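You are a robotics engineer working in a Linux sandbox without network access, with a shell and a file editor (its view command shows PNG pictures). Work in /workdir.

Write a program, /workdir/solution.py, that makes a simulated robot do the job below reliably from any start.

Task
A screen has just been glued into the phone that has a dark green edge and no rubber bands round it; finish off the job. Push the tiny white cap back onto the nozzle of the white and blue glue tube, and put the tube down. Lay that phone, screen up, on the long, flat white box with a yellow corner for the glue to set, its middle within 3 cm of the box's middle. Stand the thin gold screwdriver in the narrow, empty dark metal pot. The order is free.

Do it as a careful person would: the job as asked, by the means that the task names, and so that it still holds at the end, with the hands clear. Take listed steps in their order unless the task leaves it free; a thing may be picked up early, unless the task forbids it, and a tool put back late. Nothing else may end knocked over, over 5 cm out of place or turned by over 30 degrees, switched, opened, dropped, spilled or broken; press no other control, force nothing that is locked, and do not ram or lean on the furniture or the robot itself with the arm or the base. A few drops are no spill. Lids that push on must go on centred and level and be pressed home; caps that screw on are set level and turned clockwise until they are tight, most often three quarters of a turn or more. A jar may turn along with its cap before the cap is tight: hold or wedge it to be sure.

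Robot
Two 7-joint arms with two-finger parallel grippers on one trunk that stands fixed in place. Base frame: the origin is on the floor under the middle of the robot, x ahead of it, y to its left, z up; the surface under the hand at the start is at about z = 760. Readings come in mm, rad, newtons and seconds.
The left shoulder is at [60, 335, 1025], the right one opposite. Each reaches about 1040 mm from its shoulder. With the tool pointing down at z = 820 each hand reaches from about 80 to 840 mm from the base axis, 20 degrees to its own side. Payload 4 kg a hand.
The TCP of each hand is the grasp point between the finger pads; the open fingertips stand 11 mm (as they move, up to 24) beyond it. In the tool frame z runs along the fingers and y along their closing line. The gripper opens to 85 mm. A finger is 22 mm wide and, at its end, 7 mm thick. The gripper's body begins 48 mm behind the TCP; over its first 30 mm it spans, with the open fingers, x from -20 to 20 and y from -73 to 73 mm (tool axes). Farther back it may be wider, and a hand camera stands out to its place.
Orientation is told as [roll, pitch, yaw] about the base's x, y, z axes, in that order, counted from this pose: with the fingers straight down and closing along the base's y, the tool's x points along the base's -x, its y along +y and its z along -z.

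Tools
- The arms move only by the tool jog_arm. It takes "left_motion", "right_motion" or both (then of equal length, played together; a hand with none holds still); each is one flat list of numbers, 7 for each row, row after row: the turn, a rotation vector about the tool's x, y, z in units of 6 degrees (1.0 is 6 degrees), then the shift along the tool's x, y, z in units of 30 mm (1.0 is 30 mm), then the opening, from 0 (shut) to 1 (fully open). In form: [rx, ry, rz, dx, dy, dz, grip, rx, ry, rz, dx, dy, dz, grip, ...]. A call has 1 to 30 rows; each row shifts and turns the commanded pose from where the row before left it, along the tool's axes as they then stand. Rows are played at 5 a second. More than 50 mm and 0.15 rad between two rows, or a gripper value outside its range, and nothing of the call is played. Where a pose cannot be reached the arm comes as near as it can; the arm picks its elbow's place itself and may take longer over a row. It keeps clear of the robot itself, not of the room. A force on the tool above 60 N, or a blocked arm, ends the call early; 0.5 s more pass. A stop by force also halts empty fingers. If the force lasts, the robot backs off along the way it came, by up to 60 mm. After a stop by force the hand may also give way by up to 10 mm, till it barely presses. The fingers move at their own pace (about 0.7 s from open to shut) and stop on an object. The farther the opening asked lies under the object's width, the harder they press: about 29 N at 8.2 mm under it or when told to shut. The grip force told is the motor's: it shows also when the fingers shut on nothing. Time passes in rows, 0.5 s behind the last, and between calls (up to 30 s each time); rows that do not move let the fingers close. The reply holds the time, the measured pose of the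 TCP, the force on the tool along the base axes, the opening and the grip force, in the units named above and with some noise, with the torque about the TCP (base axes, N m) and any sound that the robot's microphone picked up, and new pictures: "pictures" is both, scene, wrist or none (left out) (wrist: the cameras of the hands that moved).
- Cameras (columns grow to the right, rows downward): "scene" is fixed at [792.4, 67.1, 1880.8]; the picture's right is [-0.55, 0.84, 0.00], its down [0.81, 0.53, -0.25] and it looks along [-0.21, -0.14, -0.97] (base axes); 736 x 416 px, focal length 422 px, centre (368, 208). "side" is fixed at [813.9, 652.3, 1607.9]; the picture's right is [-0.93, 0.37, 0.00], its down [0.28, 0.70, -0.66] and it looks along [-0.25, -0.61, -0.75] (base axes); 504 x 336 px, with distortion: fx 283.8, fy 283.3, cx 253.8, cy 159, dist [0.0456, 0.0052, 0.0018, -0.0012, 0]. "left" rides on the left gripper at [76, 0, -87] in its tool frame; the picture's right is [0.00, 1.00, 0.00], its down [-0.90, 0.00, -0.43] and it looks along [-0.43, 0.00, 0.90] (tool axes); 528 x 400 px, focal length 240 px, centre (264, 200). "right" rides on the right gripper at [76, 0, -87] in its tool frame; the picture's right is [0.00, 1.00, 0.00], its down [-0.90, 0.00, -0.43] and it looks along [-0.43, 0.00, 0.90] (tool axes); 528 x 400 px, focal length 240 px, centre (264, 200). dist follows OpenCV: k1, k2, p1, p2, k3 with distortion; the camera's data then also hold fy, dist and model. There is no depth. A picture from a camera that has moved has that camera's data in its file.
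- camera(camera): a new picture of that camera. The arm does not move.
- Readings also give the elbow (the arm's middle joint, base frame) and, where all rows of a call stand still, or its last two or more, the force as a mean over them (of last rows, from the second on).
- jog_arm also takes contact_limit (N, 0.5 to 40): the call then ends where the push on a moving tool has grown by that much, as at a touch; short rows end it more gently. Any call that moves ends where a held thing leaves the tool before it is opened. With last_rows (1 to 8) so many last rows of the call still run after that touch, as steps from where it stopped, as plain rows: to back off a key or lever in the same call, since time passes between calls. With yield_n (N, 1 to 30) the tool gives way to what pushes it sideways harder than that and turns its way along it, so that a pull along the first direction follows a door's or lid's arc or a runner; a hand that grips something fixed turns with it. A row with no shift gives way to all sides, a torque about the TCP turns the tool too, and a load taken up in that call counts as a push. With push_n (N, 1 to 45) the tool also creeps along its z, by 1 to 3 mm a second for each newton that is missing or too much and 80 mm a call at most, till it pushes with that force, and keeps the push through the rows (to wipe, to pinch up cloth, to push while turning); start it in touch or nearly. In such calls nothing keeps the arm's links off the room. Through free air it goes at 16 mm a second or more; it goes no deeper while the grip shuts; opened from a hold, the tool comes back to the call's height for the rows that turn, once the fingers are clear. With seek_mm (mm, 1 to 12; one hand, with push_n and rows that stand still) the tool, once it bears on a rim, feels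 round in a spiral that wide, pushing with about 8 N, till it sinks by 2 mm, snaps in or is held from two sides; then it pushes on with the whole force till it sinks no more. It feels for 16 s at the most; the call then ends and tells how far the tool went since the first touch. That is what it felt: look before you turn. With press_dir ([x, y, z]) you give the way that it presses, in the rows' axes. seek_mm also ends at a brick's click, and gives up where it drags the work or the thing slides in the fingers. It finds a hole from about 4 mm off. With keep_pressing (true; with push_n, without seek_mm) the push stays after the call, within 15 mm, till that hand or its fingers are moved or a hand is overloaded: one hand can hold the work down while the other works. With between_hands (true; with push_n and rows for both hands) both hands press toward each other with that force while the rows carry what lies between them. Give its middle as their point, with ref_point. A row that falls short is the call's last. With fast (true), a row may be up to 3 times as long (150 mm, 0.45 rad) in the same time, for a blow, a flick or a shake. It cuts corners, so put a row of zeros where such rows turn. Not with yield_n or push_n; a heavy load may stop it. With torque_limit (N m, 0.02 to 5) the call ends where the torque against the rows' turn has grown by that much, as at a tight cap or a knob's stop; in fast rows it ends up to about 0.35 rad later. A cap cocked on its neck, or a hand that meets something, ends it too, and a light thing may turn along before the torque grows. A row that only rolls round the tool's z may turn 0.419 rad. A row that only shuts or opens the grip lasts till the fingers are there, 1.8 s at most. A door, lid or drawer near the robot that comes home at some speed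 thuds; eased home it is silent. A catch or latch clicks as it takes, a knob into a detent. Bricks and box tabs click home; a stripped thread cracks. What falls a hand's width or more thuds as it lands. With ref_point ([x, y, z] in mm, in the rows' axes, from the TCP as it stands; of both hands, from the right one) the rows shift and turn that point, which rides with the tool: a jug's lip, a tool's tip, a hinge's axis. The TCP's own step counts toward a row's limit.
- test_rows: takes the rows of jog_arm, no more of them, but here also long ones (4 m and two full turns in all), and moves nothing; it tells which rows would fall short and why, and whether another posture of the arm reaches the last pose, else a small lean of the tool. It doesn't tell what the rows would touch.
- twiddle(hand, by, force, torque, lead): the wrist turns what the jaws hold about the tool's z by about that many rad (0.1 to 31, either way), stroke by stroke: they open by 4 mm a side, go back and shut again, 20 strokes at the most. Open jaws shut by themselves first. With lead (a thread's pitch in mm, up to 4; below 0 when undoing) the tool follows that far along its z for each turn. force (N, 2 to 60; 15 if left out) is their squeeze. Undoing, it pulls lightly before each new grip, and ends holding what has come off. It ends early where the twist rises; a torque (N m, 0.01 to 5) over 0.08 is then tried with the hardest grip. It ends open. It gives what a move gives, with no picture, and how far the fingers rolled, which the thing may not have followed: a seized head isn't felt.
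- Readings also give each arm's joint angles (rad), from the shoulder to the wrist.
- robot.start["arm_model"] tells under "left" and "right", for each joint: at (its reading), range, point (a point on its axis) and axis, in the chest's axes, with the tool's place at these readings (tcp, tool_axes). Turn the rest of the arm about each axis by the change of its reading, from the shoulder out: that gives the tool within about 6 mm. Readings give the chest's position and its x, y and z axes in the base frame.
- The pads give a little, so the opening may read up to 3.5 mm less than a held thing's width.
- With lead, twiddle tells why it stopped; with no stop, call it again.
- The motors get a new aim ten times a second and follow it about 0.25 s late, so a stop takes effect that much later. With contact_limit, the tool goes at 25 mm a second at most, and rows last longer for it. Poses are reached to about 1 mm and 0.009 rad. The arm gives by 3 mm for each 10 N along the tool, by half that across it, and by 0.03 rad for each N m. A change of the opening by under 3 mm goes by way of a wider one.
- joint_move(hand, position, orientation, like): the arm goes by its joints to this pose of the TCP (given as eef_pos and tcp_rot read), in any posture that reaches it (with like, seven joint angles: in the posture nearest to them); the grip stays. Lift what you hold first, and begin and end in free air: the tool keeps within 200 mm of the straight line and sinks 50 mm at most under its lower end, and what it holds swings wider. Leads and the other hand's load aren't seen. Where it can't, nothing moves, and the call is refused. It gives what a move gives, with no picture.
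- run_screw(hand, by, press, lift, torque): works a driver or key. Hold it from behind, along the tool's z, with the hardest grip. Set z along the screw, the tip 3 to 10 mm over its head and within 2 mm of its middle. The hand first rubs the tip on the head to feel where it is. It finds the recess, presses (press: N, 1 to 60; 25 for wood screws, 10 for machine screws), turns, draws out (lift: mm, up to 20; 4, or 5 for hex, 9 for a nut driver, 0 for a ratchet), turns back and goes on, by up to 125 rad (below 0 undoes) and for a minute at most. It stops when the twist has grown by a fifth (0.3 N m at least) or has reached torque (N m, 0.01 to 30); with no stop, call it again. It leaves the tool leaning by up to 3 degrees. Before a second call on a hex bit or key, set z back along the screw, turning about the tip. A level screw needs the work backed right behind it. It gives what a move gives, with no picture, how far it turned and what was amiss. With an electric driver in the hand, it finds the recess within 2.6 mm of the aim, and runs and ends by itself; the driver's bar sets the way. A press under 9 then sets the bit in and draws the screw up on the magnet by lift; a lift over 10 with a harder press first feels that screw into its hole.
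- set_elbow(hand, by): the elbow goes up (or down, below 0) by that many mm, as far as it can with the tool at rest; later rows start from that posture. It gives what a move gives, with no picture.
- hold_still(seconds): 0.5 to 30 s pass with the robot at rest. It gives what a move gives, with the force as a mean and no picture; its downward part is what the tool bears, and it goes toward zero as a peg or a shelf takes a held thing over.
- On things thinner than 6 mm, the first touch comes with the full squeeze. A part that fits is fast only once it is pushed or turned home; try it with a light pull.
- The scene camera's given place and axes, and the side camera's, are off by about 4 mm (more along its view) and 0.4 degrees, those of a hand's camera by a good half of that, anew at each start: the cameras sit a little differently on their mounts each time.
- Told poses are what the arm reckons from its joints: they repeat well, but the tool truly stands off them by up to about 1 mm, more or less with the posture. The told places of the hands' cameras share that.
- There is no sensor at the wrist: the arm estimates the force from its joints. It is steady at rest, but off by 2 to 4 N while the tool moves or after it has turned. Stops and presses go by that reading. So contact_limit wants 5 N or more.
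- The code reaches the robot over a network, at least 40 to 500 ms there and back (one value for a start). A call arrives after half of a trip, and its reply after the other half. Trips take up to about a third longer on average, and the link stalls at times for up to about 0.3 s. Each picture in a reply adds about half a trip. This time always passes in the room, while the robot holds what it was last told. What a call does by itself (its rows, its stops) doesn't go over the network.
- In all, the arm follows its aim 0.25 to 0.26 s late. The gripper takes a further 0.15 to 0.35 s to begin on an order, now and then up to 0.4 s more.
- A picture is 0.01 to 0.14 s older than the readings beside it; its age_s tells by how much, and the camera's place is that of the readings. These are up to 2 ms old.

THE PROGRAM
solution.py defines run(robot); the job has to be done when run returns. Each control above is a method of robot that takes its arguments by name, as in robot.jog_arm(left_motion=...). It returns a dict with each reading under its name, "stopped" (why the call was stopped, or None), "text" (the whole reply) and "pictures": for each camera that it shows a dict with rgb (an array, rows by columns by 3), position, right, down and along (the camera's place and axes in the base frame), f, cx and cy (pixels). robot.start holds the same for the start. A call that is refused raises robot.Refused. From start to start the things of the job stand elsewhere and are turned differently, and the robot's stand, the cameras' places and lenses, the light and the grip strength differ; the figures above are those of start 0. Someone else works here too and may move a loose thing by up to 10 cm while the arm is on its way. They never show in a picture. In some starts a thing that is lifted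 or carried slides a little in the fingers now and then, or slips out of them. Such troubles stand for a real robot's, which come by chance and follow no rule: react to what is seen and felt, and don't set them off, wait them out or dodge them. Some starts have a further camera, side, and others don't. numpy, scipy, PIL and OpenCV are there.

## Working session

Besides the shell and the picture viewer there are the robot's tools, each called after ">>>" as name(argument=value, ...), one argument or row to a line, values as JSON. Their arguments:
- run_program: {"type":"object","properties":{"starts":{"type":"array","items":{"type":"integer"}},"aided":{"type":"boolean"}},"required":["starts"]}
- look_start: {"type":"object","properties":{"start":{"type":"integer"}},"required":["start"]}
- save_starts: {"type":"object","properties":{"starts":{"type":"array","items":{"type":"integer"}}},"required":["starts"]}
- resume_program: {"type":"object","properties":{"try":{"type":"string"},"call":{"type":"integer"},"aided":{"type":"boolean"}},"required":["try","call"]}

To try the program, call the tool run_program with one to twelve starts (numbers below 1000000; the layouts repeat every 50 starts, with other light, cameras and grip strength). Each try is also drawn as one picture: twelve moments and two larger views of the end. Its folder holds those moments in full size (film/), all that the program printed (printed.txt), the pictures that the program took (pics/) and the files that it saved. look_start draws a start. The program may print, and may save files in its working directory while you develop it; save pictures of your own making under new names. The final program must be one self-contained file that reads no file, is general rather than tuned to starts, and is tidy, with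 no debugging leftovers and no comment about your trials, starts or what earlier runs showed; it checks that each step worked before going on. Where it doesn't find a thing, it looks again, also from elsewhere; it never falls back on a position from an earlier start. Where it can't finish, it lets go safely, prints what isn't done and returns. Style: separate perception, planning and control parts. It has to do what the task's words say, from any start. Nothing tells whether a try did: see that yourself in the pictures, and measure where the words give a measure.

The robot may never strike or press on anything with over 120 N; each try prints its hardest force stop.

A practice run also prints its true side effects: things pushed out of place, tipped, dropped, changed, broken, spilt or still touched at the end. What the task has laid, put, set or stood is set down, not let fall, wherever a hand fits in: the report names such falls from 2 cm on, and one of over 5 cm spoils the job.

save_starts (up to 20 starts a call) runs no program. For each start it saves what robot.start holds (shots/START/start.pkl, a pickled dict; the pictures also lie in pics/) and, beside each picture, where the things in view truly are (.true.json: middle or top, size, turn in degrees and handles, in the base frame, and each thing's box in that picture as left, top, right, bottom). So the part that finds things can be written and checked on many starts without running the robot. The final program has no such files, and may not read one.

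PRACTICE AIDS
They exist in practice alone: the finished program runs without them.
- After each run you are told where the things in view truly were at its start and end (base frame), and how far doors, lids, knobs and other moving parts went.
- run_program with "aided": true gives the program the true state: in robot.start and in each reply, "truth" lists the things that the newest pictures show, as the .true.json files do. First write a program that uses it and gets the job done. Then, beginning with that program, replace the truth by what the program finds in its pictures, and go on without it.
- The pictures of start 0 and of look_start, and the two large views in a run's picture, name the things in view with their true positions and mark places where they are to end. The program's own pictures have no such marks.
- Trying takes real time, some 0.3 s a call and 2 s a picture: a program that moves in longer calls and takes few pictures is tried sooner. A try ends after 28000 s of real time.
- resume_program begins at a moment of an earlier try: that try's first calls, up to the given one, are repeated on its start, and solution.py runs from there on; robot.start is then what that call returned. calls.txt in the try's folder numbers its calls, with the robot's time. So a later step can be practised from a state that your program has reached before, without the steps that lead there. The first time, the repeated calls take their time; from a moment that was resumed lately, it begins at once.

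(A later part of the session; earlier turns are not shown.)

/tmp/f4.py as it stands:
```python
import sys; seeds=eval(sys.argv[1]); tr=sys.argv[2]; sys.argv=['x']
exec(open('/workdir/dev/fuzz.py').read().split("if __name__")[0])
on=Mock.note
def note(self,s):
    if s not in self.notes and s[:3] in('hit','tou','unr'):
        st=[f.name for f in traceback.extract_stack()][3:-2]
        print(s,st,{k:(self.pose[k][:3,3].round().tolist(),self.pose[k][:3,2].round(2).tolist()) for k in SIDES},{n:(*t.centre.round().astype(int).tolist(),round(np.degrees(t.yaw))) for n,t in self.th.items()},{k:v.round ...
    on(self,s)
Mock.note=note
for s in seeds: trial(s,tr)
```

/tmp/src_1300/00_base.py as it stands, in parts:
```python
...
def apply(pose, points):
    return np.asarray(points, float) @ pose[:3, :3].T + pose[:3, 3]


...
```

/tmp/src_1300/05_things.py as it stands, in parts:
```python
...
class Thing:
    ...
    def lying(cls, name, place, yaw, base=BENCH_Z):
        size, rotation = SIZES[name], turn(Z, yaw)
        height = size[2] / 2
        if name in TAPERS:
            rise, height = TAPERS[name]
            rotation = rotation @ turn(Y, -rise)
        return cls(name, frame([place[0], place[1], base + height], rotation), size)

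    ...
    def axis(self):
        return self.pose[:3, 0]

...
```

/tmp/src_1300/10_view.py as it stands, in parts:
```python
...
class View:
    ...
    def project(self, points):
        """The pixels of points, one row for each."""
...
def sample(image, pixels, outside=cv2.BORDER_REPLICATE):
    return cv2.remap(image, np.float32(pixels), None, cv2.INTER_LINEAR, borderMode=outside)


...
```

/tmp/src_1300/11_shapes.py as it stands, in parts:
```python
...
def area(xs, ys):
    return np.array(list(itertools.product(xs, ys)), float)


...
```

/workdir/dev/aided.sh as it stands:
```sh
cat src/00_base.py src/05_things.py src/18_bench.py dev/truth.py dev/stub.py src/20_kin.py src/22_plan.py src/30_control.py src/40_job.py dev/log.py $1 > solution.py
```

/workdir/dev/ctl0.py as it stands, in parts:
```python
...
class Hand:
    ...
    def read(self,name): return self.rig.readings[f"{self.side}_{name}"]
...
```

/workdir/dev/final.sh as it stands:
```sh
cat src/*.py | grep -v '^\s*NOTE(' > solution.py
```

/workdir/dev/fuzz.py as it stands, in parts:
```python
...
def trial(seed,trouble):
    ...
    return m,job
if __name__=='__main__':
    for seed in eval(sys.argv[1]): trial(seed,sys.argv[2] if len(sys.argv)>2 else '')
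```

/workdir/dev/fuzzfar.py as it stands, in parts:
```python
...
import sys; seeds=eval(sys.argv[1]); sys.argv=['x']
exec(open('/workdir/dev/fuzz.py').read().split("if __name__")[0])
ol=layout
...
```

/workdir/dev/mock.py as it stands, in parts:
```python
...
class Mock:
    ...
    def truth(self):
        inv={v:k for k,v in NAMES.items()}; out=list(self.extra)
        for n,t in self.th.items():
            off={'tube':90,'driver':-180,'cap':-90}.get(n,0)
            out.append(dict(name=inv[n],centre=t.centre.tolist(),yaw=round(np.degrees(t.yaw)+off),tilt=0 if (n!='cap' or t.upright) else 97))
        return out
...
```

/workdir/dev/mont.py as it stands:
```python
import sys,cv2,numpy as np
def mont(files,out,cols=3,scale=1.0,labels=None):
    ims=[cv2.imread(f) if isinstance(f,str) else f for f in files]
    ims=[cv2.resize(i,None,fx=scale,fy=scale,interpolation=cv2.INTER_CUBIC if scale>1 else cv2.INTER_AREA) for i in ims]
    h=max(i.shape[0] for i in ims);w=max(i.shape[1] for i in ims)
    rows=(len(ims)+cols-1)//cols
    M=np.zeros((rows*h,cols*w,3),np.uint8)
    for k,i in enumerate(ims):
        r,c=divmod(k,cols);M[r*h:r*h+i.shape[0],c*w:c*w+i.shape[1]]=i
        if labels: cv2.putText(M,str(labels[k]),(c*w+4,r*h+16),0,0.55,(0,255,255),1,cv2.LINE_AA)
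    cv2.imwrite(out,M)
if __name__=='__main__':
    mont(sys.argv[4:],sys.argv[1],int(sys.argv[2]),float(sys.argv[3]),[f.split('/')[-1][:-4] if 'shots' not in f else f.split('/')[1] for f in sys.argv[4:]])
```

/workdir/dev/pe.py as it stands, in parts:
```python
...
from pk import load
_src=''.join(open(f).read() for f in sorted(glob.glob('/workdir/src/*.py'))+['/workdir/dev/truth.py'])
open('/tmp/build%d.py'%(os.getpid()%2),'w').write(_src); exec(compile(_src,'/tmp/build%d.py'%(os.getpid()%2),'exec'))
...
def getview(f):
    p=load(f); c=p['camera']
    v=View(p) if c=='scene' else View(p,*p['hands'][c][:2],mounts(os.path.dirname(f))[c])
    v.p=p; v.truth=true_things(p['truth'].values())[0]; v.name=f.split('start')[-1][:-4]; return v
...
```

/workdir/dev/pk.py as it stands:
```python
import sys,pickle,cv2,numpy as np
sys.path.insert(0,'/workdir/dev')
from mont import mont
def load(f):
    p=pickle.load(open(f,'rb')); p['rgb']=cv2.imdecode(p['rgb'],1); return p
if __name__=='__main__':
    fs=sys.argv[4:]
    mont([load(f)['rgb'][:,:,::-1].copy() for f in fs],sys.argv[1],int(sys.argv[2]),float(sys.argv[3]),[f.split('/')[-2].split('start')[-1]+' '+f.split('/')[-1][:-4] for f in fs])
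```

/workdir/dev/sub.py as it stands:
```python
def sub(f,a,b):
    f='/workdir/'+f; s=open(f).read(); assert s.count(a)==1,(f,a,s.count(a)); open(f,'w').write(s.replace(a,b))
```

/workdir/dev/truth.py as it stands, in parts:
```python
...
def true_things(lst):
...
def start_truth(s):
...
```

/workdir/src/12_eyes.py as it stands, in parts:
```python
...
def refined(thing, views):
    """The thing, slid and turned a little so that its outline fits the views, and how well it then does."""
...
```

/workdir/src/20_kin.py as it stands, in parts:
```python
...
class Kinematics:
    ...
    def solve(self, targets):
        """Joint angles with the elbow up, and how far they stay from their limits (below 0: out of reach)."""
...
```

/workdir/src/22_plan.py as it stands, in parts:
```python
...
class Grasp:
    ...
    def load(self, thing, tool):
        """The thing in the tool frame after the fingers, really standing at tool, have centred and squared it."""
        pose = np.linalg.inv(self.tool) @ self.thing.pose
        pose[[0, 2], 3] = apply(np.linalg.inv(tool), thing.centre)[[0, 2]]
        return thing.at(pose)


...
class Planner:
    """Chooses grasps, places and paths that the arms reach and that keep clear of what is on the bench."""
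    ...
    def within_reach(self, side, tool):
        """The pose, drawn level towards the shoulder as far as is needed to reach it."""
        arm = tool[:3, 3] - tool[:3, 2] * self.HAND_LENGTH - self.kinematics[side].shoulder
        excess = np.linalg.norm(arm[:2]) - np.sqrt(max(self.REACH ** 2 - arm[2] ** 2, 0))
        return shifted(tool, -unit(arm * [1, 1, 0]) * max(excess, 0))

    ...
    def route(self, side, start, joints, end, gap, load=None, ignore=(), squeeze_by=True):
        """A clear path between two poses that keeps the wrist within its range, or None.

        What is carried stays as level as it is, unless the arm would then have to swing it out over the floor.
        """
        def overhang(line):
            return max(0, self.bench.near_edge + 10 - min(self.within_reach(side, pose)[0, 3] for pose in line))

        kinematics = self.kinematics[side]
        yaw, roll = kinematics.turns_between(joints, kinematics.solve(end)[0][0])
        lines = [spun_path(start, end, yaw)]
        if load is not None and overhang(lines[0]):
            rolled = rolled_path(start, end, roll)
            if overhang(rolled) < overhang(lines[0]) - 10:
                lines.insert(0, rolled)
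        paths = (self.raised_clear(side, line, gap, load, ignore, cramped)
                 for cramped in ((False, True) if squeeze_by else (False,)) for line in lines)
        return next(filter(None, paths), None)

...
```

```bash
cd /workdir && export OMP_NUM_THREADS=1; (timeout 560 python3 dev/fuzz.py "range(500,580)" > /tmp/ff1.txt 2>&1 &); timeout 560 python3 dev/fuzz.py "range(600,660)" mtcp > /tmp/ff2.txt 2>&1; for f in /tmp/ff1.txt /tmp/ff2.txt; do echo $f $(grep -c " ok " $f) of $(wc -l < $f); grep -E "FAIL|hit|reach|clear way|CRASH" $f | cut -c1-620; done
```

```text
/tmp/ff1.txt 72 of 72
524 ok 5s t c d p  ['unreachable right [ 597. -277.  956.]'] 
537 ok 4s t c d p  ['unreachable right [ 597. -285.  956.]'] 
563 ok 4s t c d p  ['unreachable right [ 581. -344.  959.]'] 
569 ok 4s t c d p  ['unreachable right [ 595. -295.  956.]'] 
/tmp/ff2.txt 28 of 29
603 ok 17s t t t c d p push-p p p p ['the tube is not in the fingers.x1', 'the phone is not where it was.x1', 'the phone is not in the fingers.x1'] ['slip tube d141 y-113 yaw-133', 'unreachable right [ 599. -285.  956.]', 'moved d319 x838 y151', 'slip phone d164 y63 yaw40'] 
607 ok 19s t t c t c t d d push-p push-p p ['the tube is not in the fingers.x1', 'the cap is not in the fingers.x1', 'the phone is not where it was.x1'] ['slip tube d112 y-90 yaw147', 'hit pot holding tube', 'slip cap d60 y-228 yaw161', 'moved d174 x793 y187'] 
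626 FAIL Not done: the phone is not on the box.[] 72s t t t c t c t d push-p ['the tube is not in the fingers.x1', 'the cap is not in the fingers.x1', 'the phone is not where it was.x1', 'the phone is out of reach.x11'] ['slip tube d145 y-126 yaw-134', 'slip cap d88 y-117 yaw118', 'moved d329 x948 y-20'] (np.int64(619), {'tube': (750, -111, 180), 'cap': (690, -111, 0), 'phone': (948, -20, -90), 'box': (853, 162, 11), 'driver': (674, -437, 96), 'pot': (674, -437, -78)})
```

```bash
cd /workdir; export OMP_NUM_THREADS=1; python3 /tmp/f4.py "[607]" mtcp 2>&1 | cut -c1-800; python3 /tmp/f4.py "[524]" "" 2>&1 | cut -c1-800; python3 -c "
import pickle;s=pickle.load(open('shots/0/start.pkl','rb'));print(s['arm_model']['right']['range'])"
```

```text
hit pot holding tube ['cap_tube', 'travel', 'follow', 'play', 'call'] {'left': ([724.0, -86.0, 849.0], [0.22, -0.14, -0.97]), 'right': ([440.0, -430.0, 1000.0], [0.2, -0.0, -0.98])} {'tube': (731, -90, 803, 147), 'cap': (730, -200, 769, 0), 'phone': (808, 246, 764, -90), 'box': (717, 404, 769, 51), 'driver': (835, -192, 764, 140), 'pot': (659, -71, 795, -111)} {'left': [0.56, 1.25, -0.0, 0.45, -0.0, 1.18, 0.01], 'right': [-0.31, 0.12, -0.0, 1.91, -0.08, 0.92, 0.35]}
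607 ok 20s t t c t c t d d push-p push-p p ['the tube is not in the fingers.x1', 'the cap is not in the fingers.x1', 'the phone is not where it was.x1'] ['slip tube d112 y-90 yaw147', 'hit pot holding tube', 'slip cap d60 y-228 yaw161', 'moved d174 x793 y187'] 
unreachable right [ 597. -277.  956.] ['stand_driver', 'travel', 'follow', 'play', 'call', 'jog_arm'] {'left': ([440.0, 430.0, 1000.0], [0.2, -0.0, -0.98]), 'right': ([597.0, -277.0, 956.0], [-0.42, -0.35, -0.83])} {'tube': (650, -161, 768, 180), 'cap': (590, -161, 774, 0), 'phone': (678, -4, 764, -90), 'box': (638, 330, 769, 17), 'driver': (600, -275, 910, 40), 'pot': (785, -342, 795, 116)} {'left': [-0.31, 0.12, -0.0, 1.91, -0.08, 0.92, 0.35], 'right': [0.24, 1.09, 0.0, 0.49, 0.28, 2.04, 0.53]}
524 ok 5s t c d p  ['unreachable right [ 597. -277.  956.]'] 
[[-3.05433, 3.05433], [-2.19911, 2.19911], [-3.05433, 3.05433], [0.03491, 2.53073], [-3.05433, 3.05433], [-2.04204, 2.04204], [-3.05433, 3.05433]]
```

```bash
cd /workdir && python3 - <<'E'
exec(open('dev/sub.py').read())
sub('src/22_plan.py','''        What is carried stays as level as it is, unless the arm would then have to swing it out over the floor.
        """
        def overhang(line):
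            return max(0, self.bench.near_edge + 10 - min(self.within_reach(side, pose)[0, 3] for pose in line))
''','''        What is carried stays as level as it is, unless that swings it out over the floor or overbends the wrist.
        """
        def awkwardness(line):
            poses = np.array([self.within_reach(side, pose) for pose in line])
            overhang = max(0, self.bench.near_edge + 10 - poses[:, 0, 3].min())
            return overhang + 10 * np.sum(kinematics.solve(poses)[1] < -0.05)
''')
sub('src/22_plan.py','''        if load is not None and overhang(lines[0]):
            rolled = rolled_path(start, end, roll)
            if overhang(rolled) < overhang(lines[0]) - 10:
''','''        if load is not None and (excess := awkwardness(lines[0]) - 10) > 0:
            rolled = rolled_path(start, end, roll)
            if awkwardness(rolled) < excess:
''')
E
cat > /tmp/f6.py <<'E'
import sys; seeds=eval(sys.argv[1]); tr=sys.argv[2]; sys.argv=['x']
exec(open('/workdir/dev/fuzz.py').read().split("if __name__")[0])
orig=Planner.raised_clear; orl=rolled_path; last=[None]
def rolled_path(*a): last[0]=orl(*a); return last[0]
def rc(self,side,line,gap,load,ignore,cramped):
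    r=orig(self,side,line,gap,load,ignore,cramped)
    st=[f.name for f in traceback.extract_stack()]
    if r and line is last[0] and 'travel' in st: print('  ROLLED',st[st.index('travel')-1],side,len(line),'zmax',round(max(p[2,3] for p in r)),'margin',self.kinematics[side].solve(np.array(r))[1].min().round(2),file=sys.stderr)
    return r
Planner.raised_clear=rc
for s in seeds: trial(s,tr)
E
export OMP_NUM_THREADS=1; (timeout 300 python3 /tmp/f6.py "range(700,730)" "" > /tmp/ff1.txt 2>&1 &) ; timeout 300 python3 /tmp/f6.py "[524,537,563,569,88,406,421]" "" 2>&1 | cut -c1-150;  timeout 200 python3 /tmp/f6.py "[314,353,356,3]" tc 2>&1 | cut -c1-50,130-260; sleep 100; grep -c " ok " /tmp/ff1.txt; grep -E "ROLL|FAIL|\[" /tmp/ff1.txt | cut -c1-200
```

```text
  ROLLED stand_driver right 28 zmax 957 margin 0.37
524 ok 5s t c d p   
  ROLLED stand_driver right 25 zmax 957 margin 0.42
537 ok 4s t c d p   
  ROLLED stand_driver right 29 zmax 957 margin 0.38
563 ok 4s t c d p   
  ROLLED stand_driver right 26 zmax 957 margin 0.29
569 ok 5s t c d p   
  ROLLED stand_driver right 29 zmax 957 margin 0.24
88 ok 4s t c d p   
406 ok 40s t c d p   
421 ok 5s t c d p   
  ROLLED cap_tube right 31 zmax 818 margin 0.53
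314 ok 16s t t c t c d d p ['the tube is not in th0', 'slip cap d108 y-102 yaw-152', 'unreachable right [ 541. -196.  907.]'] 
  ROLLED stand_driver right 27 zmax 957 margin 0.3
353 ok 8s t c t c d p ['the cap is not in the fing
  ROLLED stand_driver right 32 zmax 957 margin 0.2
356 ok 9s t c t t c t d p ['the cap is not in the 
  ROLLED cap_tube left 27 zmax 849 margin 0.34
  ROLLED put left 28 zmax 848 margin 0.2
3 ok 35s t c t c push-d d d p ['the cap is not in 
24
  ROLLED stand_driver left 29 zmax 958 margin 0.16
```

```bash
cd /workdir && cat dev/truth.py | head -40; ls shots/0 shots/0/pics
```

```text
import json,glob,pickle
NAMES={'glue tube':'tube','glue cap':'cap','pentalobe screwdriver':'driver','green phone':'phone','screen box':'box','steel pot':'pot'}
def true_things(lst):
    out={};clutter=[]
    for t in lst:
        n=NAMES.get(t['name']); c=np.array(t['centre']); y=np.radians(t.get('yaw',0))
        if n=='tube': th=Thing.lying(n,c,y-np.pi/2); th.pose[2,3]=c[2]
        elif n=='cap':
            th=Thing.standing(n,c) if t['tilt']<45 else Thing.lying(n,c,y+np.pi/2); th.pose[2,3]=c[2]
        elif n=='driver':
            th=Thing.lying(n,c,y+np.pi); th.pose[2,3]=c[2]
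        elif n: th=Thing.lying(n,c,y); th.pose[2,3]=c[2]
        else:
            if t['name']=='watch display': clutter.append(Thing('clutter',frame([*c[:2],772]),(40,46,24)))
            continue
        out[n]=th
    return out,clutter
def start_truth(s):
    th={}
    for f in glob.glob(f'/workdir/shots/{s}/pics/*.true.json'):
        for t in json.load(open(f))['things']: th[t['name']]=t
    c=np.array(th['glue tube']['centre']); o=np.round((c-[650,-61,768])/50)*50
    th.setdefault('glue cap',dict(name='glue cap',centre=list(o+[630,-150,769]),yaw=-90,tilt=0))
    th.setdefault('watch display',dict(name='watch display',centre=list(o+[620,-280,764]),yaw=-90,tilt=0))
    return list(th.values()),o
shots/0:
pics
start.pkl

shots/0/pics:
000_left.json
000_left.png
000_left.true.json
000_right.json
000_right.png
000_right.true.json
000_scene.json
000_scene.png
000_scene.true.json
000_side.json
000_side.png
000_side.true.json
```

```bash
cd /workdir && cat > /tmp/f7.py <<'E'
import sys
src=open('/tmp/f6.py').read().replace("for s in seeds: trial(s,tr)","")
exec(src); exec(open('/workdir/dev/truth.py').read())
for s in seeds:
    try:
        lst,o=start_truth(s); th,cl=true_things(lst)
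        assert len(th)==6
    except Exception as e: print(s,'skip'); continue
    layout=lambda rng:(519+o[0],th,cl)
    trial(s,tr)
E
export OMP_NUM_THREADS=1; (timeout 400 python3 /tmp/f7.py "range(0,17)" "" > /tmp/ff1.txt 2>&1 &) ; timeout 400 python3 /tmp/f7.py "range(17,35)" "" > /tmp/ff2.txt 2>&1; sleep 15; cat /tmp/ff1.txt /tmp/ff2.txt | cut -c1-100 | paste -sd'|' | sed 's/  */ /g'; sh dev/final.sh; awk 'length>120' solution.py; python3 -c "import solution"
```

```text
0 ok 8s t c d d p |1 ok 9s t c d p p |2 ok 7s t c d push-p p |3 ok 4s t c d p | ROLLED stand_driver left 26 zmax 958 margin 0.79|4 ok 3s t c d p |5 ok 5s t c d d push-p p |6 ok 4s t c d p |7 ok 5s t c d d p |8 ok 4s t c d p |9 ok 17s t c d d p |10 ok 6s t c d p p |11 ok 10s t c d d p |12 ok 5s t c d d p |13 ok 5s t c d d p |14 ok 6s t c d d push-p p |15 ok 15s t c d t push-p p t |16 ok 4s t t c d p ||729 ok 9s t c d d p |17 ok 5s t c d p |18 ok 6s t c d p |19 ok 8s t c d d p |20 ok 5s t c d p |21 ok 29s t c d d push-p p |22 ok 3s t c d p |23 ok 29s t c d d push-p p |24 ok 3s t c d push-p p |25 ok 4s t c d p |26 ok 5s t c d p |27 ok 6s t c d push-p p |28 ok 5s t c d p |29 ok 4s t c d d p | ROLLED stand_driver left 27 zmax 958 margin 0.5|30 ok 4s t c d push-p p |31 ok 8s t c d d push-p p |32 ok 4s t c d p |33 ok 11s t c d d push-p p |34 ok 8s t c d d p 
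```

>>> run_program(
  starts=[154,130,155,121,165,123],
)

```text
start 154: the program ran to its end; ended at 281 s after 127 calls; force stops 0; side effects: glue tube was pushed out of place; picture: runs/033_start154/film.png
truly, at the start (base frame, mm): glue tube middle [700.0, -111.0, 768.0], turned -90.0 degrees; green phone middle [757.0, 85.0, 764.0], turned -90.0 degrees; screen box middle [737.0, 371.0, 769.0], turned 10.0 degrees; pentalobe screwdriver middle [579.0, 56.0, 764.0], turned 85.0 degrees; steel pot middle [611.0, -145.0, 795.0], turned -152.0 degrees; glue cap middle [680.0, -200.0, 769.0], turned -90.0 degrees; watch display middle [670.0, -330.0, 764.0], turned -90.0 degrees
truly, at the end (base frame, mm): glue tube middle [718.0, -89.0, 768.0], turned 76.0 degrees; green phone middle [738.0, 372.0, 782.0], turned 10.0 degrees; screen box middle [737.0, 371.0, 769.0], turned 10.0 degrees; pentalobe screwdriver middle [612.0, -145.0, 814.0], turned -35.0 degrees; steel pot middle [611.0, -145.0, 795.0], turned -152.0 degrees; watch display middle [670.0, -330.0, 764.0], turned -90.0 degrees; board brush middle [700.0, -549.0, 766.0], turned 0.0 degrees
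truly, parts that move: booster volt dial turns from 0 (shut) to 270 (open) degrees: 0 at the start, 0 to 0 on the way, 0 at the end; solder sucker plunger slides from 0 (shut) to 24 (open) mm: -0 at the start, -0 to -0 on the way, -0 at the end; parts box lid turns from 0 (shut) to 110 (open) degrees: -0 at the start, -0 to -0 on the way, -0 at the end
Trying again: the tube is not in the fingers.
The job is done.

start 130: the program ran to its end; ended at 256 s after 125 calls; force stops 0; side effects: none; picture: runs/033_start130/film.png
truly, at the start (base frame, mm): glue tube middle [750.0, -61.0, 768.0], turned -90.0 degrees; green phone middle [799.0, 72.0, 764.0], turned -90.0 degrees; screen box middle [873.0, 367.0, 769.0], turned 117.0 degrees; pentalobe screwdriver middle [672.0, 168.0, 764.0], turned 112.0 degrees; steel pot middle [771.0, -273.0, 795.0], turned -107.0 degrees
truly, at the end (base frame, mm): glue tube middle [752.0, -60.0, 768.0], turned -95.0 degrees; green phone middle [876.0, 369.0, 782.0], turned -44.0 degrees; screen box middle [873.0, 367.0, 769.0], turned 117.0 degrees; pentalobe screwdriver middle [771.0, -271.0, 814.0], turned 6.0 degrees; steel pot middle [771.0, -273.0, 795.0], turned -107.0 degrees; watch display middle [720.0, -280.0, 764.0], turned -90.0 degrees; board brush middle [750.0, -500.0, 766.0], turned 0.0 degrees
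truly, parts that move: solder sucker plunger slides from 0 (shut) to 24 (open) mm: -0 at the start, -0 to -0 on the way, -0 at the end; parts box lid turns from 0 (shut) to 110 (open) degrees: -0 at the start, -0 to -0 on the way, -0 at the end; pull-out tray slides from 0 (shut) to 800 (open) mm: 0 at the start, 0 to 0 on the way, 0 at the end
The job is done.

start 155: the program ran to its end; ended at 498 s after 235 calls; force stops 0; side effects: none; picture: runs/033_start155/film.png
truly, at the start (base frame, mm): glue tube middle [699.0, -111.0, 768.0], turned -90.0 degrees; green phone middle [837.0, -45.0, 764.0], turned -90.0 degrees; screen box middle [828.0, 134.0, 769.0], turned 25.0 degrees; pentalobe screwdriver middle [743.0, -194.0, 764.0], turned -56.0 degrees; steel pot middle [822.0, -320.0, 795.0], turned -125.0 degrees
truly, at the end (base frame, mm): glue tube middle [698.0, -92.0, 768.0], turned -92.0 degrees; green phone middle [828.0, 135.0, 782.0], turned -155.0 degrees; screen box middle [828.0, 134.0, 769.0], turned 25.0 degrees; pentalobe screwdriver middle [820.0, -314.0, 814.0], turned 122.0 degrees; steel pot middle [822.0, -320.0, 795.0], turned -125.0 degrees; watch display middle [670.0, -330.0, 764.0], turned -90.0 degrees; board brush middle [700.0, -550.0, 766.0], turned 0.0 degrees
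truly, parts that move: solder sucker plunger slides from 0 (shut) to 24 (open) mm: -0 at the start, -0 to -0 on the way, -0 at the end; parts box lid turns from 0 (shut) to 110 (open) degrees: -0 at the start, -0 to -0 on the way, -0 at the end; booster volt dial turns from 0 (shut) to 270 (open) degrees: 0 at the start, 0 to 0 on the way, 0 at the end
Trying again: the phone is not in the fingers.
Trying again: the phone is not in the fingers.
The job is done.

start 121: the program ran to its end; ended at 400 s after 165 calls; force stops 0; side effects: none; picture: runs/033_start121/film.png
truly, at the start (base frame, mm): glue tube middle [749.0, -161.0, 768.0], turned -90.0 degrees; green phone middle [869.0, -51.0, 764.0], turned -90.0 degrees; screen box middle [741.0, 334.0, 769.0], turned -62.0 degrees; pentalobe screwdriver middle [697.0, -70.0, 764.0], turned -57.0 degrees; steel pot middle [811.0, -226.0, 795.0], turned 106.0 degrees; glue cap middle [730.0, -250.0, 769.0], turned -90.0 degrees; watch display middle [720.0, -380.0, 764.0], turned -90.0 degrees
truly, at the end (base frame, mm): glue tube middle [751.0, -160.0, 768.0], turned -91.0 degrees; green phone middle [743.0, 336.0, 782.0], turned -62.0 degrees; screen box middle [741.0, 334.0, 769.0], turned -62.0 degrees; pentalobe screwdriver middle [810.0, -220.0, 814.0], turned 109.0 degrees; steel pot middle [811.0, -226.0, 795.0], turned 106.0 degrees; watch display middle [720.0, -380.0, 764.0], turned -90.0 degrees; board brush middle [750.0, -600.0, 766.0], turned 0.0 degrees; glue cap middle [692.0, -159.0, 774.0], turned -91.0 degrees; booster volt dial middle [665.0, 739.0, 778.0], turned to 0.0 degrees (shut 0.0, open 270.0)
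truly, parts that move: booster volt dial turns from 0 (shut) to 270 (open) degrees: 0 at the start, 0 to 0 on the way, 0 at the end; solder sucker plunger slides from 0 (shut) to 24 (open) mm: -0 at the start, -0 to -0 on the way, -0 at the end
Trying again: the phone is not where it was.
The job is done.

start 165: the program ran to its end; ended at 491 s after 220 calls; force stops 0; side effects: none; picture: runs/033_start165/film.png
truly, at the start (base frame, mm): glue tube middle [749.0, -111.0, 768.0], turned -90.0 degrees; green phone middle [867.0, -74.0, 764.0], turned -90.0 degrees; screen box middle [775.0, 143.0, 769.0], turned -94.0 degrees; pentalobe screwdriver middle [674.0, -9.0, 764.0], turned -144.0 degrees; steel pot middle [832.0, -349.0, 795.0], turned 23.0 degrees; watch display middle [720.0, -330.0, 764.0], turned -90.0 degrees; glue cap middle [730.0, -200.0, 769.0], turned -90.0 degrees
truly, at the end (base frame, mm): glue tube middle [752.0, -111.0, 768.0], turned -93.0 degrees; green phone middle [778.0, 144.0, 782.0], turned -82.0 degrees; screen box middle [775.0, 143.0, 769.0], turned -94.0 degrees; pentalobe screwdriver middle [827.0, -345.0, 814.0], turned 155.0 degrees; steel pot middle [832.0, -349.0, 795.0], turned 23.0 degrees; watch display middle [720.0, -330.0, 764.0], turned -90.0 degrees; board brush middle [750.0, -550.0, 766.0], turned 0.0 degrees
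truly, parts that move: solder sucker plunger slides from 0 (shut) to 24 (open) mm: -0 at the start, -0 to -0 on the way, -0 at the end; booster volt dial turns from 0 (shut) to 270 (open) degrees: 0 at the start, 0 to 0 on the way, 0 at the end; parts box lid turns from 0 (shut) to 110 (open) degrees: -0 at the start, -0 to -0 on the way, -0 at the end
Trying again: the phone is not where it was.
The job is done.

start 123: the program ran to its end; ended at 418 s after 147 calls; force stops 0; side effects: none; picture: runs/033_start123/film.png
truly, at the start (base frame, mm): glue tube middle [749.0, -111.0, 768.0], turned -90.0 degrees; green phone middle [848.0, 32.0, 764.0], turned -90.0 degrees; screen box middle [710.0, 456.0, 769.0], turned -173.0 degrees; pentalobe screwdriver middle [865.0, -119.0, 764.0], turned 7.0 degrees; steel pot middle [701.0, -402.0, 795.0], turned 105.0 degrees
truly, at the end (base frame, mm): glue tube middle [750.0, -109.0, 768.0], turned -92.0 degrees; green phone middle [710.0, 457.0, 782.0], turned 7.0 degrees; screen box middle [710.0, 456.0, 769.0], turned -173.0 degrees; pentalobe screwdriver middle [702.0, -394.0, 814.0], turned 87.0 degrees; steel pot middle [701.0, -402.0, 795.0], turned 105.0 degrees; watch display middle [720.0, -330.0, 764.0], turned -90.0 degrees; board brush middle [750.0, -550.0, 766.0], turned 0.0 degrees
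truly, parts that move: solder sucker plunger slides from 0 (shut) to 24 (open) mm: -0 at the start, -0 to -0 on the way, -0 at the end; booster volt dial turns from 0 (shut) to 270 (open) degrees: 0 at the start, 0 to 0 on the way, 0 at the end
The job is done.
```

View /workdir/runs/033_start154/film.png

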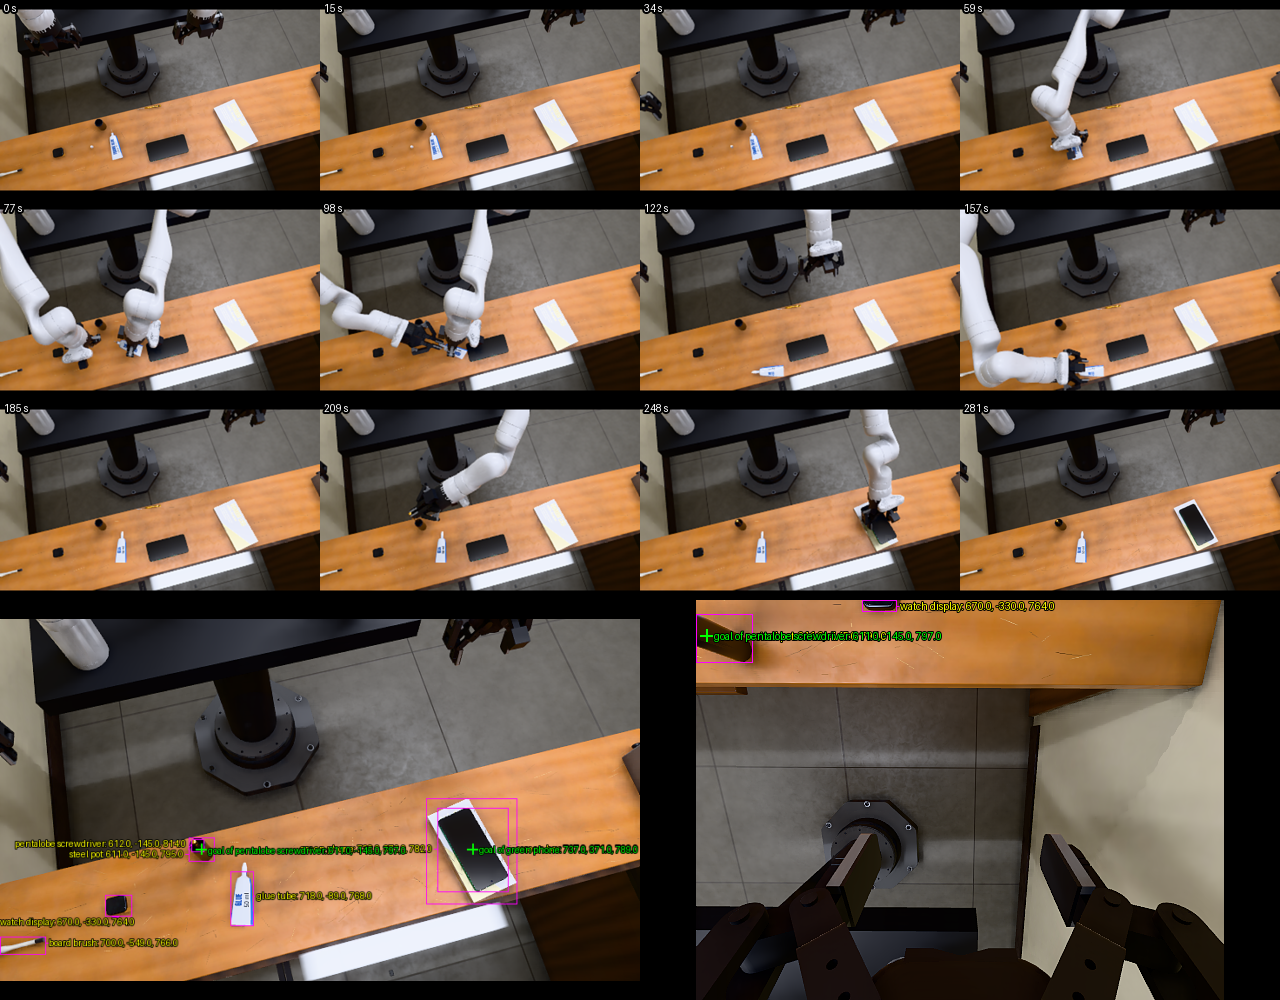

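```bash
cd /workdir; cat dev/endcheck.py; ls runs/033_start154 runs/033_start154/pics | head -90 | paste -sd' '; cut -c1-110 runs/033_start154/calls.txt | sed -n '25,80p'
```

```text
"""endcheck.py RUNGLOB: top-down strips of the bench from each try's last survey pictures"""
import sys,glob,json,cv2,numpy as np
sys.path.insert(0,'/workdir/dev')
from mont import mont
ims=[];N=[]
for r in sorted(glob.glob('/workdir/runs/'+sys.argv[1]),key=lambda r:int(r.split('start')[-1])):
    js=sorted(glob.glob(r+'/pics/*.json'),key=lambda f:int(f.split('/')[-1].split('_')[0]))[-6:]
    cams=[(json.load(open(j)),cv2.imread(j[:-4]+'png')) for j in js]
    x0=np.mean([c['position'][0] for c,_ in cams])-40
    xs,ys=np.meshgrid(np.arange(x0+290,x0-15,-1.),np.arange(590,-570,-1.),indexing='ij')
    P=np.dstack([xs,ys,np.full(xs.shape,772.)]); out=np.zeros((*xs.shape,3),np.uint8); best=np.full(xs.shape,1e9)
    for c,im in cams:
        d=P-c['position']; z=d@c['along']; u=d@c['right']/z*c['f']+c['cx']-.5; v=d@c['down']/z*c['f']+c['cy']-.5
        cost=np.abs(ys-c['position'][1])+1e4*((v>225)|(v<0)|(u<0)|(u>527))
        w=cv2.remap(im,np.float32(u),np.float32(v),cv2.INTER_CUBIC); m=cost<best; out[m]=w[m]; best=np.minimum(best,cost)
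    ims.append(out); N.append(r.split('/')[-1])
mont(ims,'/tmp/a.png',2,float(sys.argv[2]) if len(sys.argv)>2 else 0.75,N)
runs/033_start154: calls.txt film film.png pics printed.txt solution.py  runs/033_start154/pics: 000_left.json 000_left.png 000_right.json 000_right.png 000_scene.json 000_scene.png 000_side.json 000_side.png 005_scene.json 005_scene.png 007_left.json 007_left.png 010_left.json 010_left.png 012_left.json 012_left.png 016_right.json 016_right.png 018_right.json 018_right.png 020_right.json 020_right.png 025_left.json 025_left.png 027_left.json 027_left.png 035_right.json 035_right.png 038_right.json 038_right.png 048_right.json 048_right.png 049_left.json 049_left.png 066_left.json 066_left.png 068_left.json 068_left.png 070_left.json 070_left.png 074_right.json 074_right.png 076_right.json 076_right.png 079_right.json 079_right.png 083_right.json 083_right.png 085_right.json 085_right.png 102_left.json 102_left.png 104_left.json 104_left.png 112_left.json 112_left.png 114_left.json 114_left.png 117_left.json 117_left.png 121_left.json 121_left.png 127_left.json 127_left.png 129_left.json 129_left.png 136_left.json 136_left.png 143_left.json 143_left.png 145_left.json 145_left.png 147_left.json 147_left.png 150_right.json 150_right.png 152_right.json 152_right.png 155_right.json 155_right.png
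25 65.5 s jog_arm
26 69.1 s jog_arm
27 69.2 s camera
28 71.0 s jog_arm
29 71.1 s camera
30 73.6 s jog_arm
31 75.2 s jog_arm
32 77.3 s jog_arm
33 80.0 s jog_arm
34 82.7 s jog_arm
35 87.9 s set_elbow
36 88.0 s camera
37 88.2 s camera
38 90.6 s jog_arm
39 92.2 s jog_arm
40 97.7 s jog_arm
41 99.1 s jog_arm
42 102.0 s jog_arm
43 104.4 s jog_arm
44 107.0 s jog_arm
45 109.0 s jog_arm
46 113.7 s jog_arm
47 115.9 s jog_arm
48 118.4 s joint_move
49 121.5 s jog_arm
50 121.7 s camera
51 124.0 s jog_arm
52 124.2 s camera
53 126.5 s jog_arm
54 126.7 s camera
55 129.0 s jog_arm
56 132.1 s jog_arm
57 132.2 s camera
58 134.6 s jog_arm
59 134.7 s camera
60 137.1 s jog_arm
61 137.2 s camera
62 139.5 s jog_arm
63 156.9 s jog_arm
64 157.1 s camera
65 158.9 s jog_arm
66 159.0 s camera
67 161.5 s jog_arm
68 163.4 s jog_arm
69 165.4 s jog_arm
70 168.4 s jog_arm
71 171.2 s jog_arm
72 173.6 s jog_arm
73 174.7 s hold_still
74 176.4 s jog_arm
75 178.4 s jog_arm
76 182.8 s jog_arm
77 184.6 s jog_arm
78 187.2 s joint_move
79 191.7 s jog_arm
80 191.8 s camera
```

```bash
cd /workdir && cat > /tmp/tz.py <<'E'
import sys,json,cv2,numpy as np
sys.path.insert(0,'/workdir/dev')
from mont import mont
def crop(f,c,yaw):
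    cam=json.load(open(f+'.json')); im=cv2.imread(f+'.png')
    a,b=np.meshgrid(np.arange(-80,80,.3),np.arange(40,-40,-.3))
    ca,sa=np.cos(np.radians(yaw)),np.sin(np.radians(yaw))
    P=np.dstack([c[0]+a*ca-b*sa,c[1]+a*sa+b*ca,np.full(a.shape,773.)]); d=P-cam['position']; z=d@cam['along']
    return cv2.remap(im,np.float32(d@cam['right']/z*cam['f']+cam['cx']-.5),np.float32(d@cam['down']/z*cam['f']+cam['cy']-.5),cv2.INTER_CUBIC)
r='/workdir/runs/033_start154/pics/'
L=[('016_right',(700,-111),180),('025_left',(700,-111),180),('150_right',(718,-89),166),('143_left',(718,-89),166)]
mont([crop(r+f,c,y) for f,c,y in L],'/tmp/a.png',2,1.0,[l[0] for l in L])
E
python3 /tmp/tz.py; grep -h -A12 '"glue tube"' shots/4/pics/000_scene.true.json | head -30 | tr -d '\n ' 
```

```text
{"time_s":0.0,"things":[{"name":"gluetube","centre":[699.0,-111.0,768.0],"size":[42.0,24.0,102.0],"yaw":-90.0,"tilt":84,"foot_top_z":[749.0,788.0],"box":[285,238,311,273]},{"name":"greenphone","centre":[757.0,85.0,764.0],"size":[158.0,74.0,8.0],"yaw":-90.0,"tilt":0,"foot_top_z":[760.0,768.0],"box":[314,282,370,329]},{"name":"screenbox","centre":[737.0,371.0,769.0],"size":[190.0,95.0,18.0],"yaw":10.0,"tilt":0,"foot_top_z":[760.0,778.0],"box":[404,314,457,394]},{"name":"pentalobescrewdriver","centre":[579.0,56.0,764.0],"size":[100.0,7.0,8.0],"yaw":85.0,"tilt":0,"foot_top_z":[760.0,768.0],"box":[353,242,378,260]},{"name":"steelpot","centre":[611.0,-145.0,795.0],"size":[32.0,32.0,70.0],"yaw":-152.0,"tilt":0,"foot_top_z":[760.0,830.0],"box":[299,216,312,233]}]}
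```

View /tmp/a.png

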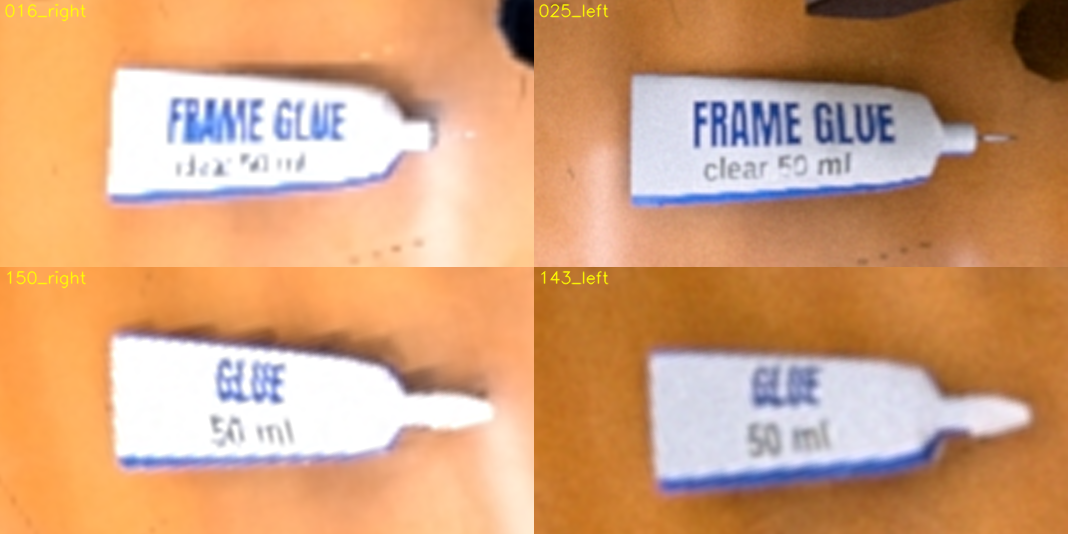

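```bash
cd /workdir; cat dev/pe.py | head -60; cat dev/ts.sh; ls runs | wc -l
```

```text
"""offline perception helpers"""
import sys,glob,pickle,os,time
sys.path.insert(0,'/workdir/dev')
import numpy as np,cv2
from mont import mont
from pk import load
_src=''.join(open(f).read() for f in sorted(glob.glob('/workdir/src/*.py'))+['/workdir/dev/truth.py'])
open('/tmp/build%d.py'%(os.getpid()%2),'w').write(_src); exec(compile(_src,'/tmp/build%d.py'%(os.getpid()%2),'exec'))
RUNS=sorted(glob.glob('/workdir/runs/013_start*')+glob.glob('/workdir/runs/016_start*'))
def intool(p):
    T=p['hands'][p['camera']][0]; q=dict(p); q['position']=apply(np.linalg.inv(T),p['position'])
    for k in('right','down','along'): q[k]=np.array(p[k])@T[:3,:3]
    return q
def draw(view,parts,img=None,sc=1,col=(0,255,0),hid=()):
    if img is None: img=cv2.resize(np.uint8(255*(view.image[:,:,::-1]/255).clip(0,1)**0.8),None,fx=sc,fy=sc,interpolation=cv2.INTER_CUBIC)
    pts,_=view.outline(parts,hid)
    for u in (view.project(pts)+0.5)*sc-0.5: cv2.circle(img,(int(round(u[0])),int(round(u[1]))),0 if sc<3 else 1,col,-1)
    return img
_ME={}
def mounts(r):
    f=f'{r}/mount.npy'
    if r not in _ME:
        if not os.path.exists(f):
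            np.save(f,[mount_error([(p,p['hands'][s][0]) for p in map(load,sorted(glob.glob(f'{r}/*survey_{s}.pkl'))[:3])]) for s in SIDES])
        _ME[r]=dict(zip(SIDES,np.load(f)))
    return _ME[r]
def getview(f):
    p=load(f); c=p['camera']
    v=View(p) if c=='scene' else View(p,*p['hands'][c][:2],mounts(os.path.dirname(f))[c])
    v.p=p; v.truth=true_things(p['truth'].values())[0]; v.name=f.split('start')[-1][:-4]; return v
def crop(view,parts,sc,size,others=()):
    img=draw(view,parts,sc=sc)
    for o in others: img=draw(view,o,img,sc,(0,0,255))
    c=((view.project(np.vstack(parts)).min(0)+view.project(np.vstack(parts)).max(0))/2+0.5)*sc
    return cv2.getRectSubPix(img,size,(float(c[0]),float(c[1])))
def world(t): return [apply(t.pose,p) for p in SHAPES[t.name]]
NOTES=[]
def NOTE(*a): NOTES.append(a)
def surveys(r):
    fs=sorted(glob.glob(f'{r}/*survey_*.pkl'),key=lambda f:int(os.path.basename(f)[:3]))
    return [fs[i:i+7] for i in range(0,len(fs)-6,7)]
def do_survey(fs,gain=1):
    ps=[load(f) for f in fs]; eyes=Eyes(Bench())
    for p in ps: p['rgb']=np.uint8((p['rgb']*np.float32(gain)).clip(0,255))
    if gain==1: eyes.mount_errors=dict(mounts(os.path.dirname(fs[0])))
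    eyes.survey({s:[(p,p['hands'][s][0]) for p in ps if p['camera']==s] for s in SIDES}); return eyes,ps
export OMP_NUM_THREADS=1 OPENBLAS_NUM_THREADS=1; rm -f /tmp/ts_$1_*; python3 dev/ts.py $1 0 2 $2 & python3 dev/ts.py $1 1 2 $2; wait; python3 dev/tsr.py $1
161
```

```bash
cd /workdir && cat > dev/face.py <<'E'
import sys; exec(open('/workdir/dev/pe.py').read())
part=int(sys.argv[1]); out=[]
runs=sorted(sum([glob.glob(f'/workdir/runs/0{n}_start*') for n in (25,27,28,30,32)],[]))[part::2]
for r in runs:
    fs=sorted(glob.glob(f'{r}/*survey_[lr]*.pkl'),key=lambda f:int(os.path.basename(f)[:3]))
    for i in range(0,len(fs)-5,6):
        try: views=[getview(f) for f in fs[i:i+6]]
        except Exception as e: print(r,e); break
        t=views[-1].truth.get('tube')
        if t is None: continue
        best=max((refined(Thing.lying('tube',t.centre,t.yaw+o),views) for o in (0,np.pi)),key=lambda f:f[1])
        flipped=best[0].axis@t.axis<0; tube=best[0]
        pts=area(np.arange(-45,40,1.),np.arange(-14,15,1.)); P=apply(tube.pose,np.column_stack([pts,0.8+(pts[:,0]+51)*11.2/87]))
        rec=[]
        for v in views:
            px=v.project(P)[None]; rec.append((sample(v.image,px)[0].reshape(85,29,3),(sample(v.open,px,cv2.BORDER_CONSTANT)[0]*(150/np.linalg.norm(P-v.position,axis=1))**3).reshape(85,29)))
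        out.append((r.split('/')[-1],i//6,flipped,best[1],rec))
pickle.dump(out,open(f'/tmp/face{part}.pkl','wb')); print(len(out),[o[:2] for o in out if o[2]])
E
export OMP_NUM_THREADS=1; python3 dev/face.py 0 & python3 dev/face.py 1; wait
cat > /tmp/fv.py <<'E'
import pickle,numpy as np,cv2
D=pickle.load(open('/tmp/face0.pkl','rb'))+pickle.load(open('/tmp/face1.pkl','rb'))
ims=[]
for o in [o for o in D if o[2]]+[o for o in D if not o[2]][::2]:
    w=np.array([r[1] for r in o[4]])[...,None]; im=(np.array([r[0] for r in o[4]])*w).sum(0)/w.sum(0)
    ims.append(cv2.resize(np.uint8(im.transpose(1,0,2)[::-1,:,::-1]),None,fx=1.6,fy=1.6))
ims=ims[:len(ims)//9*9]
cv2.imwrite('/tmp/a.png',np.vstack([np.hstack(ims[i:i+9]) for i in range(0,len(ims),9)]))
E
python3 /tmp/fv.py
```

```text
106 []
134 []/tmp/fv.py:5: RuntimeWarning: invalid value encountered in divide
  w=np.array([r[1] for r in o[4]])[...,None]; im=(np.array([r[0] for r in o[4]])*w).sum(0)/w.sum(0)
/tmp/fv.py:6: RuntimeWarning: invalid value encountered in cast
  ims.append(cv2.resize(np.uint8(im.transpose(1,0,2)[::-1,:,::-1]),None,fx=1.6,fy=1.6))
```

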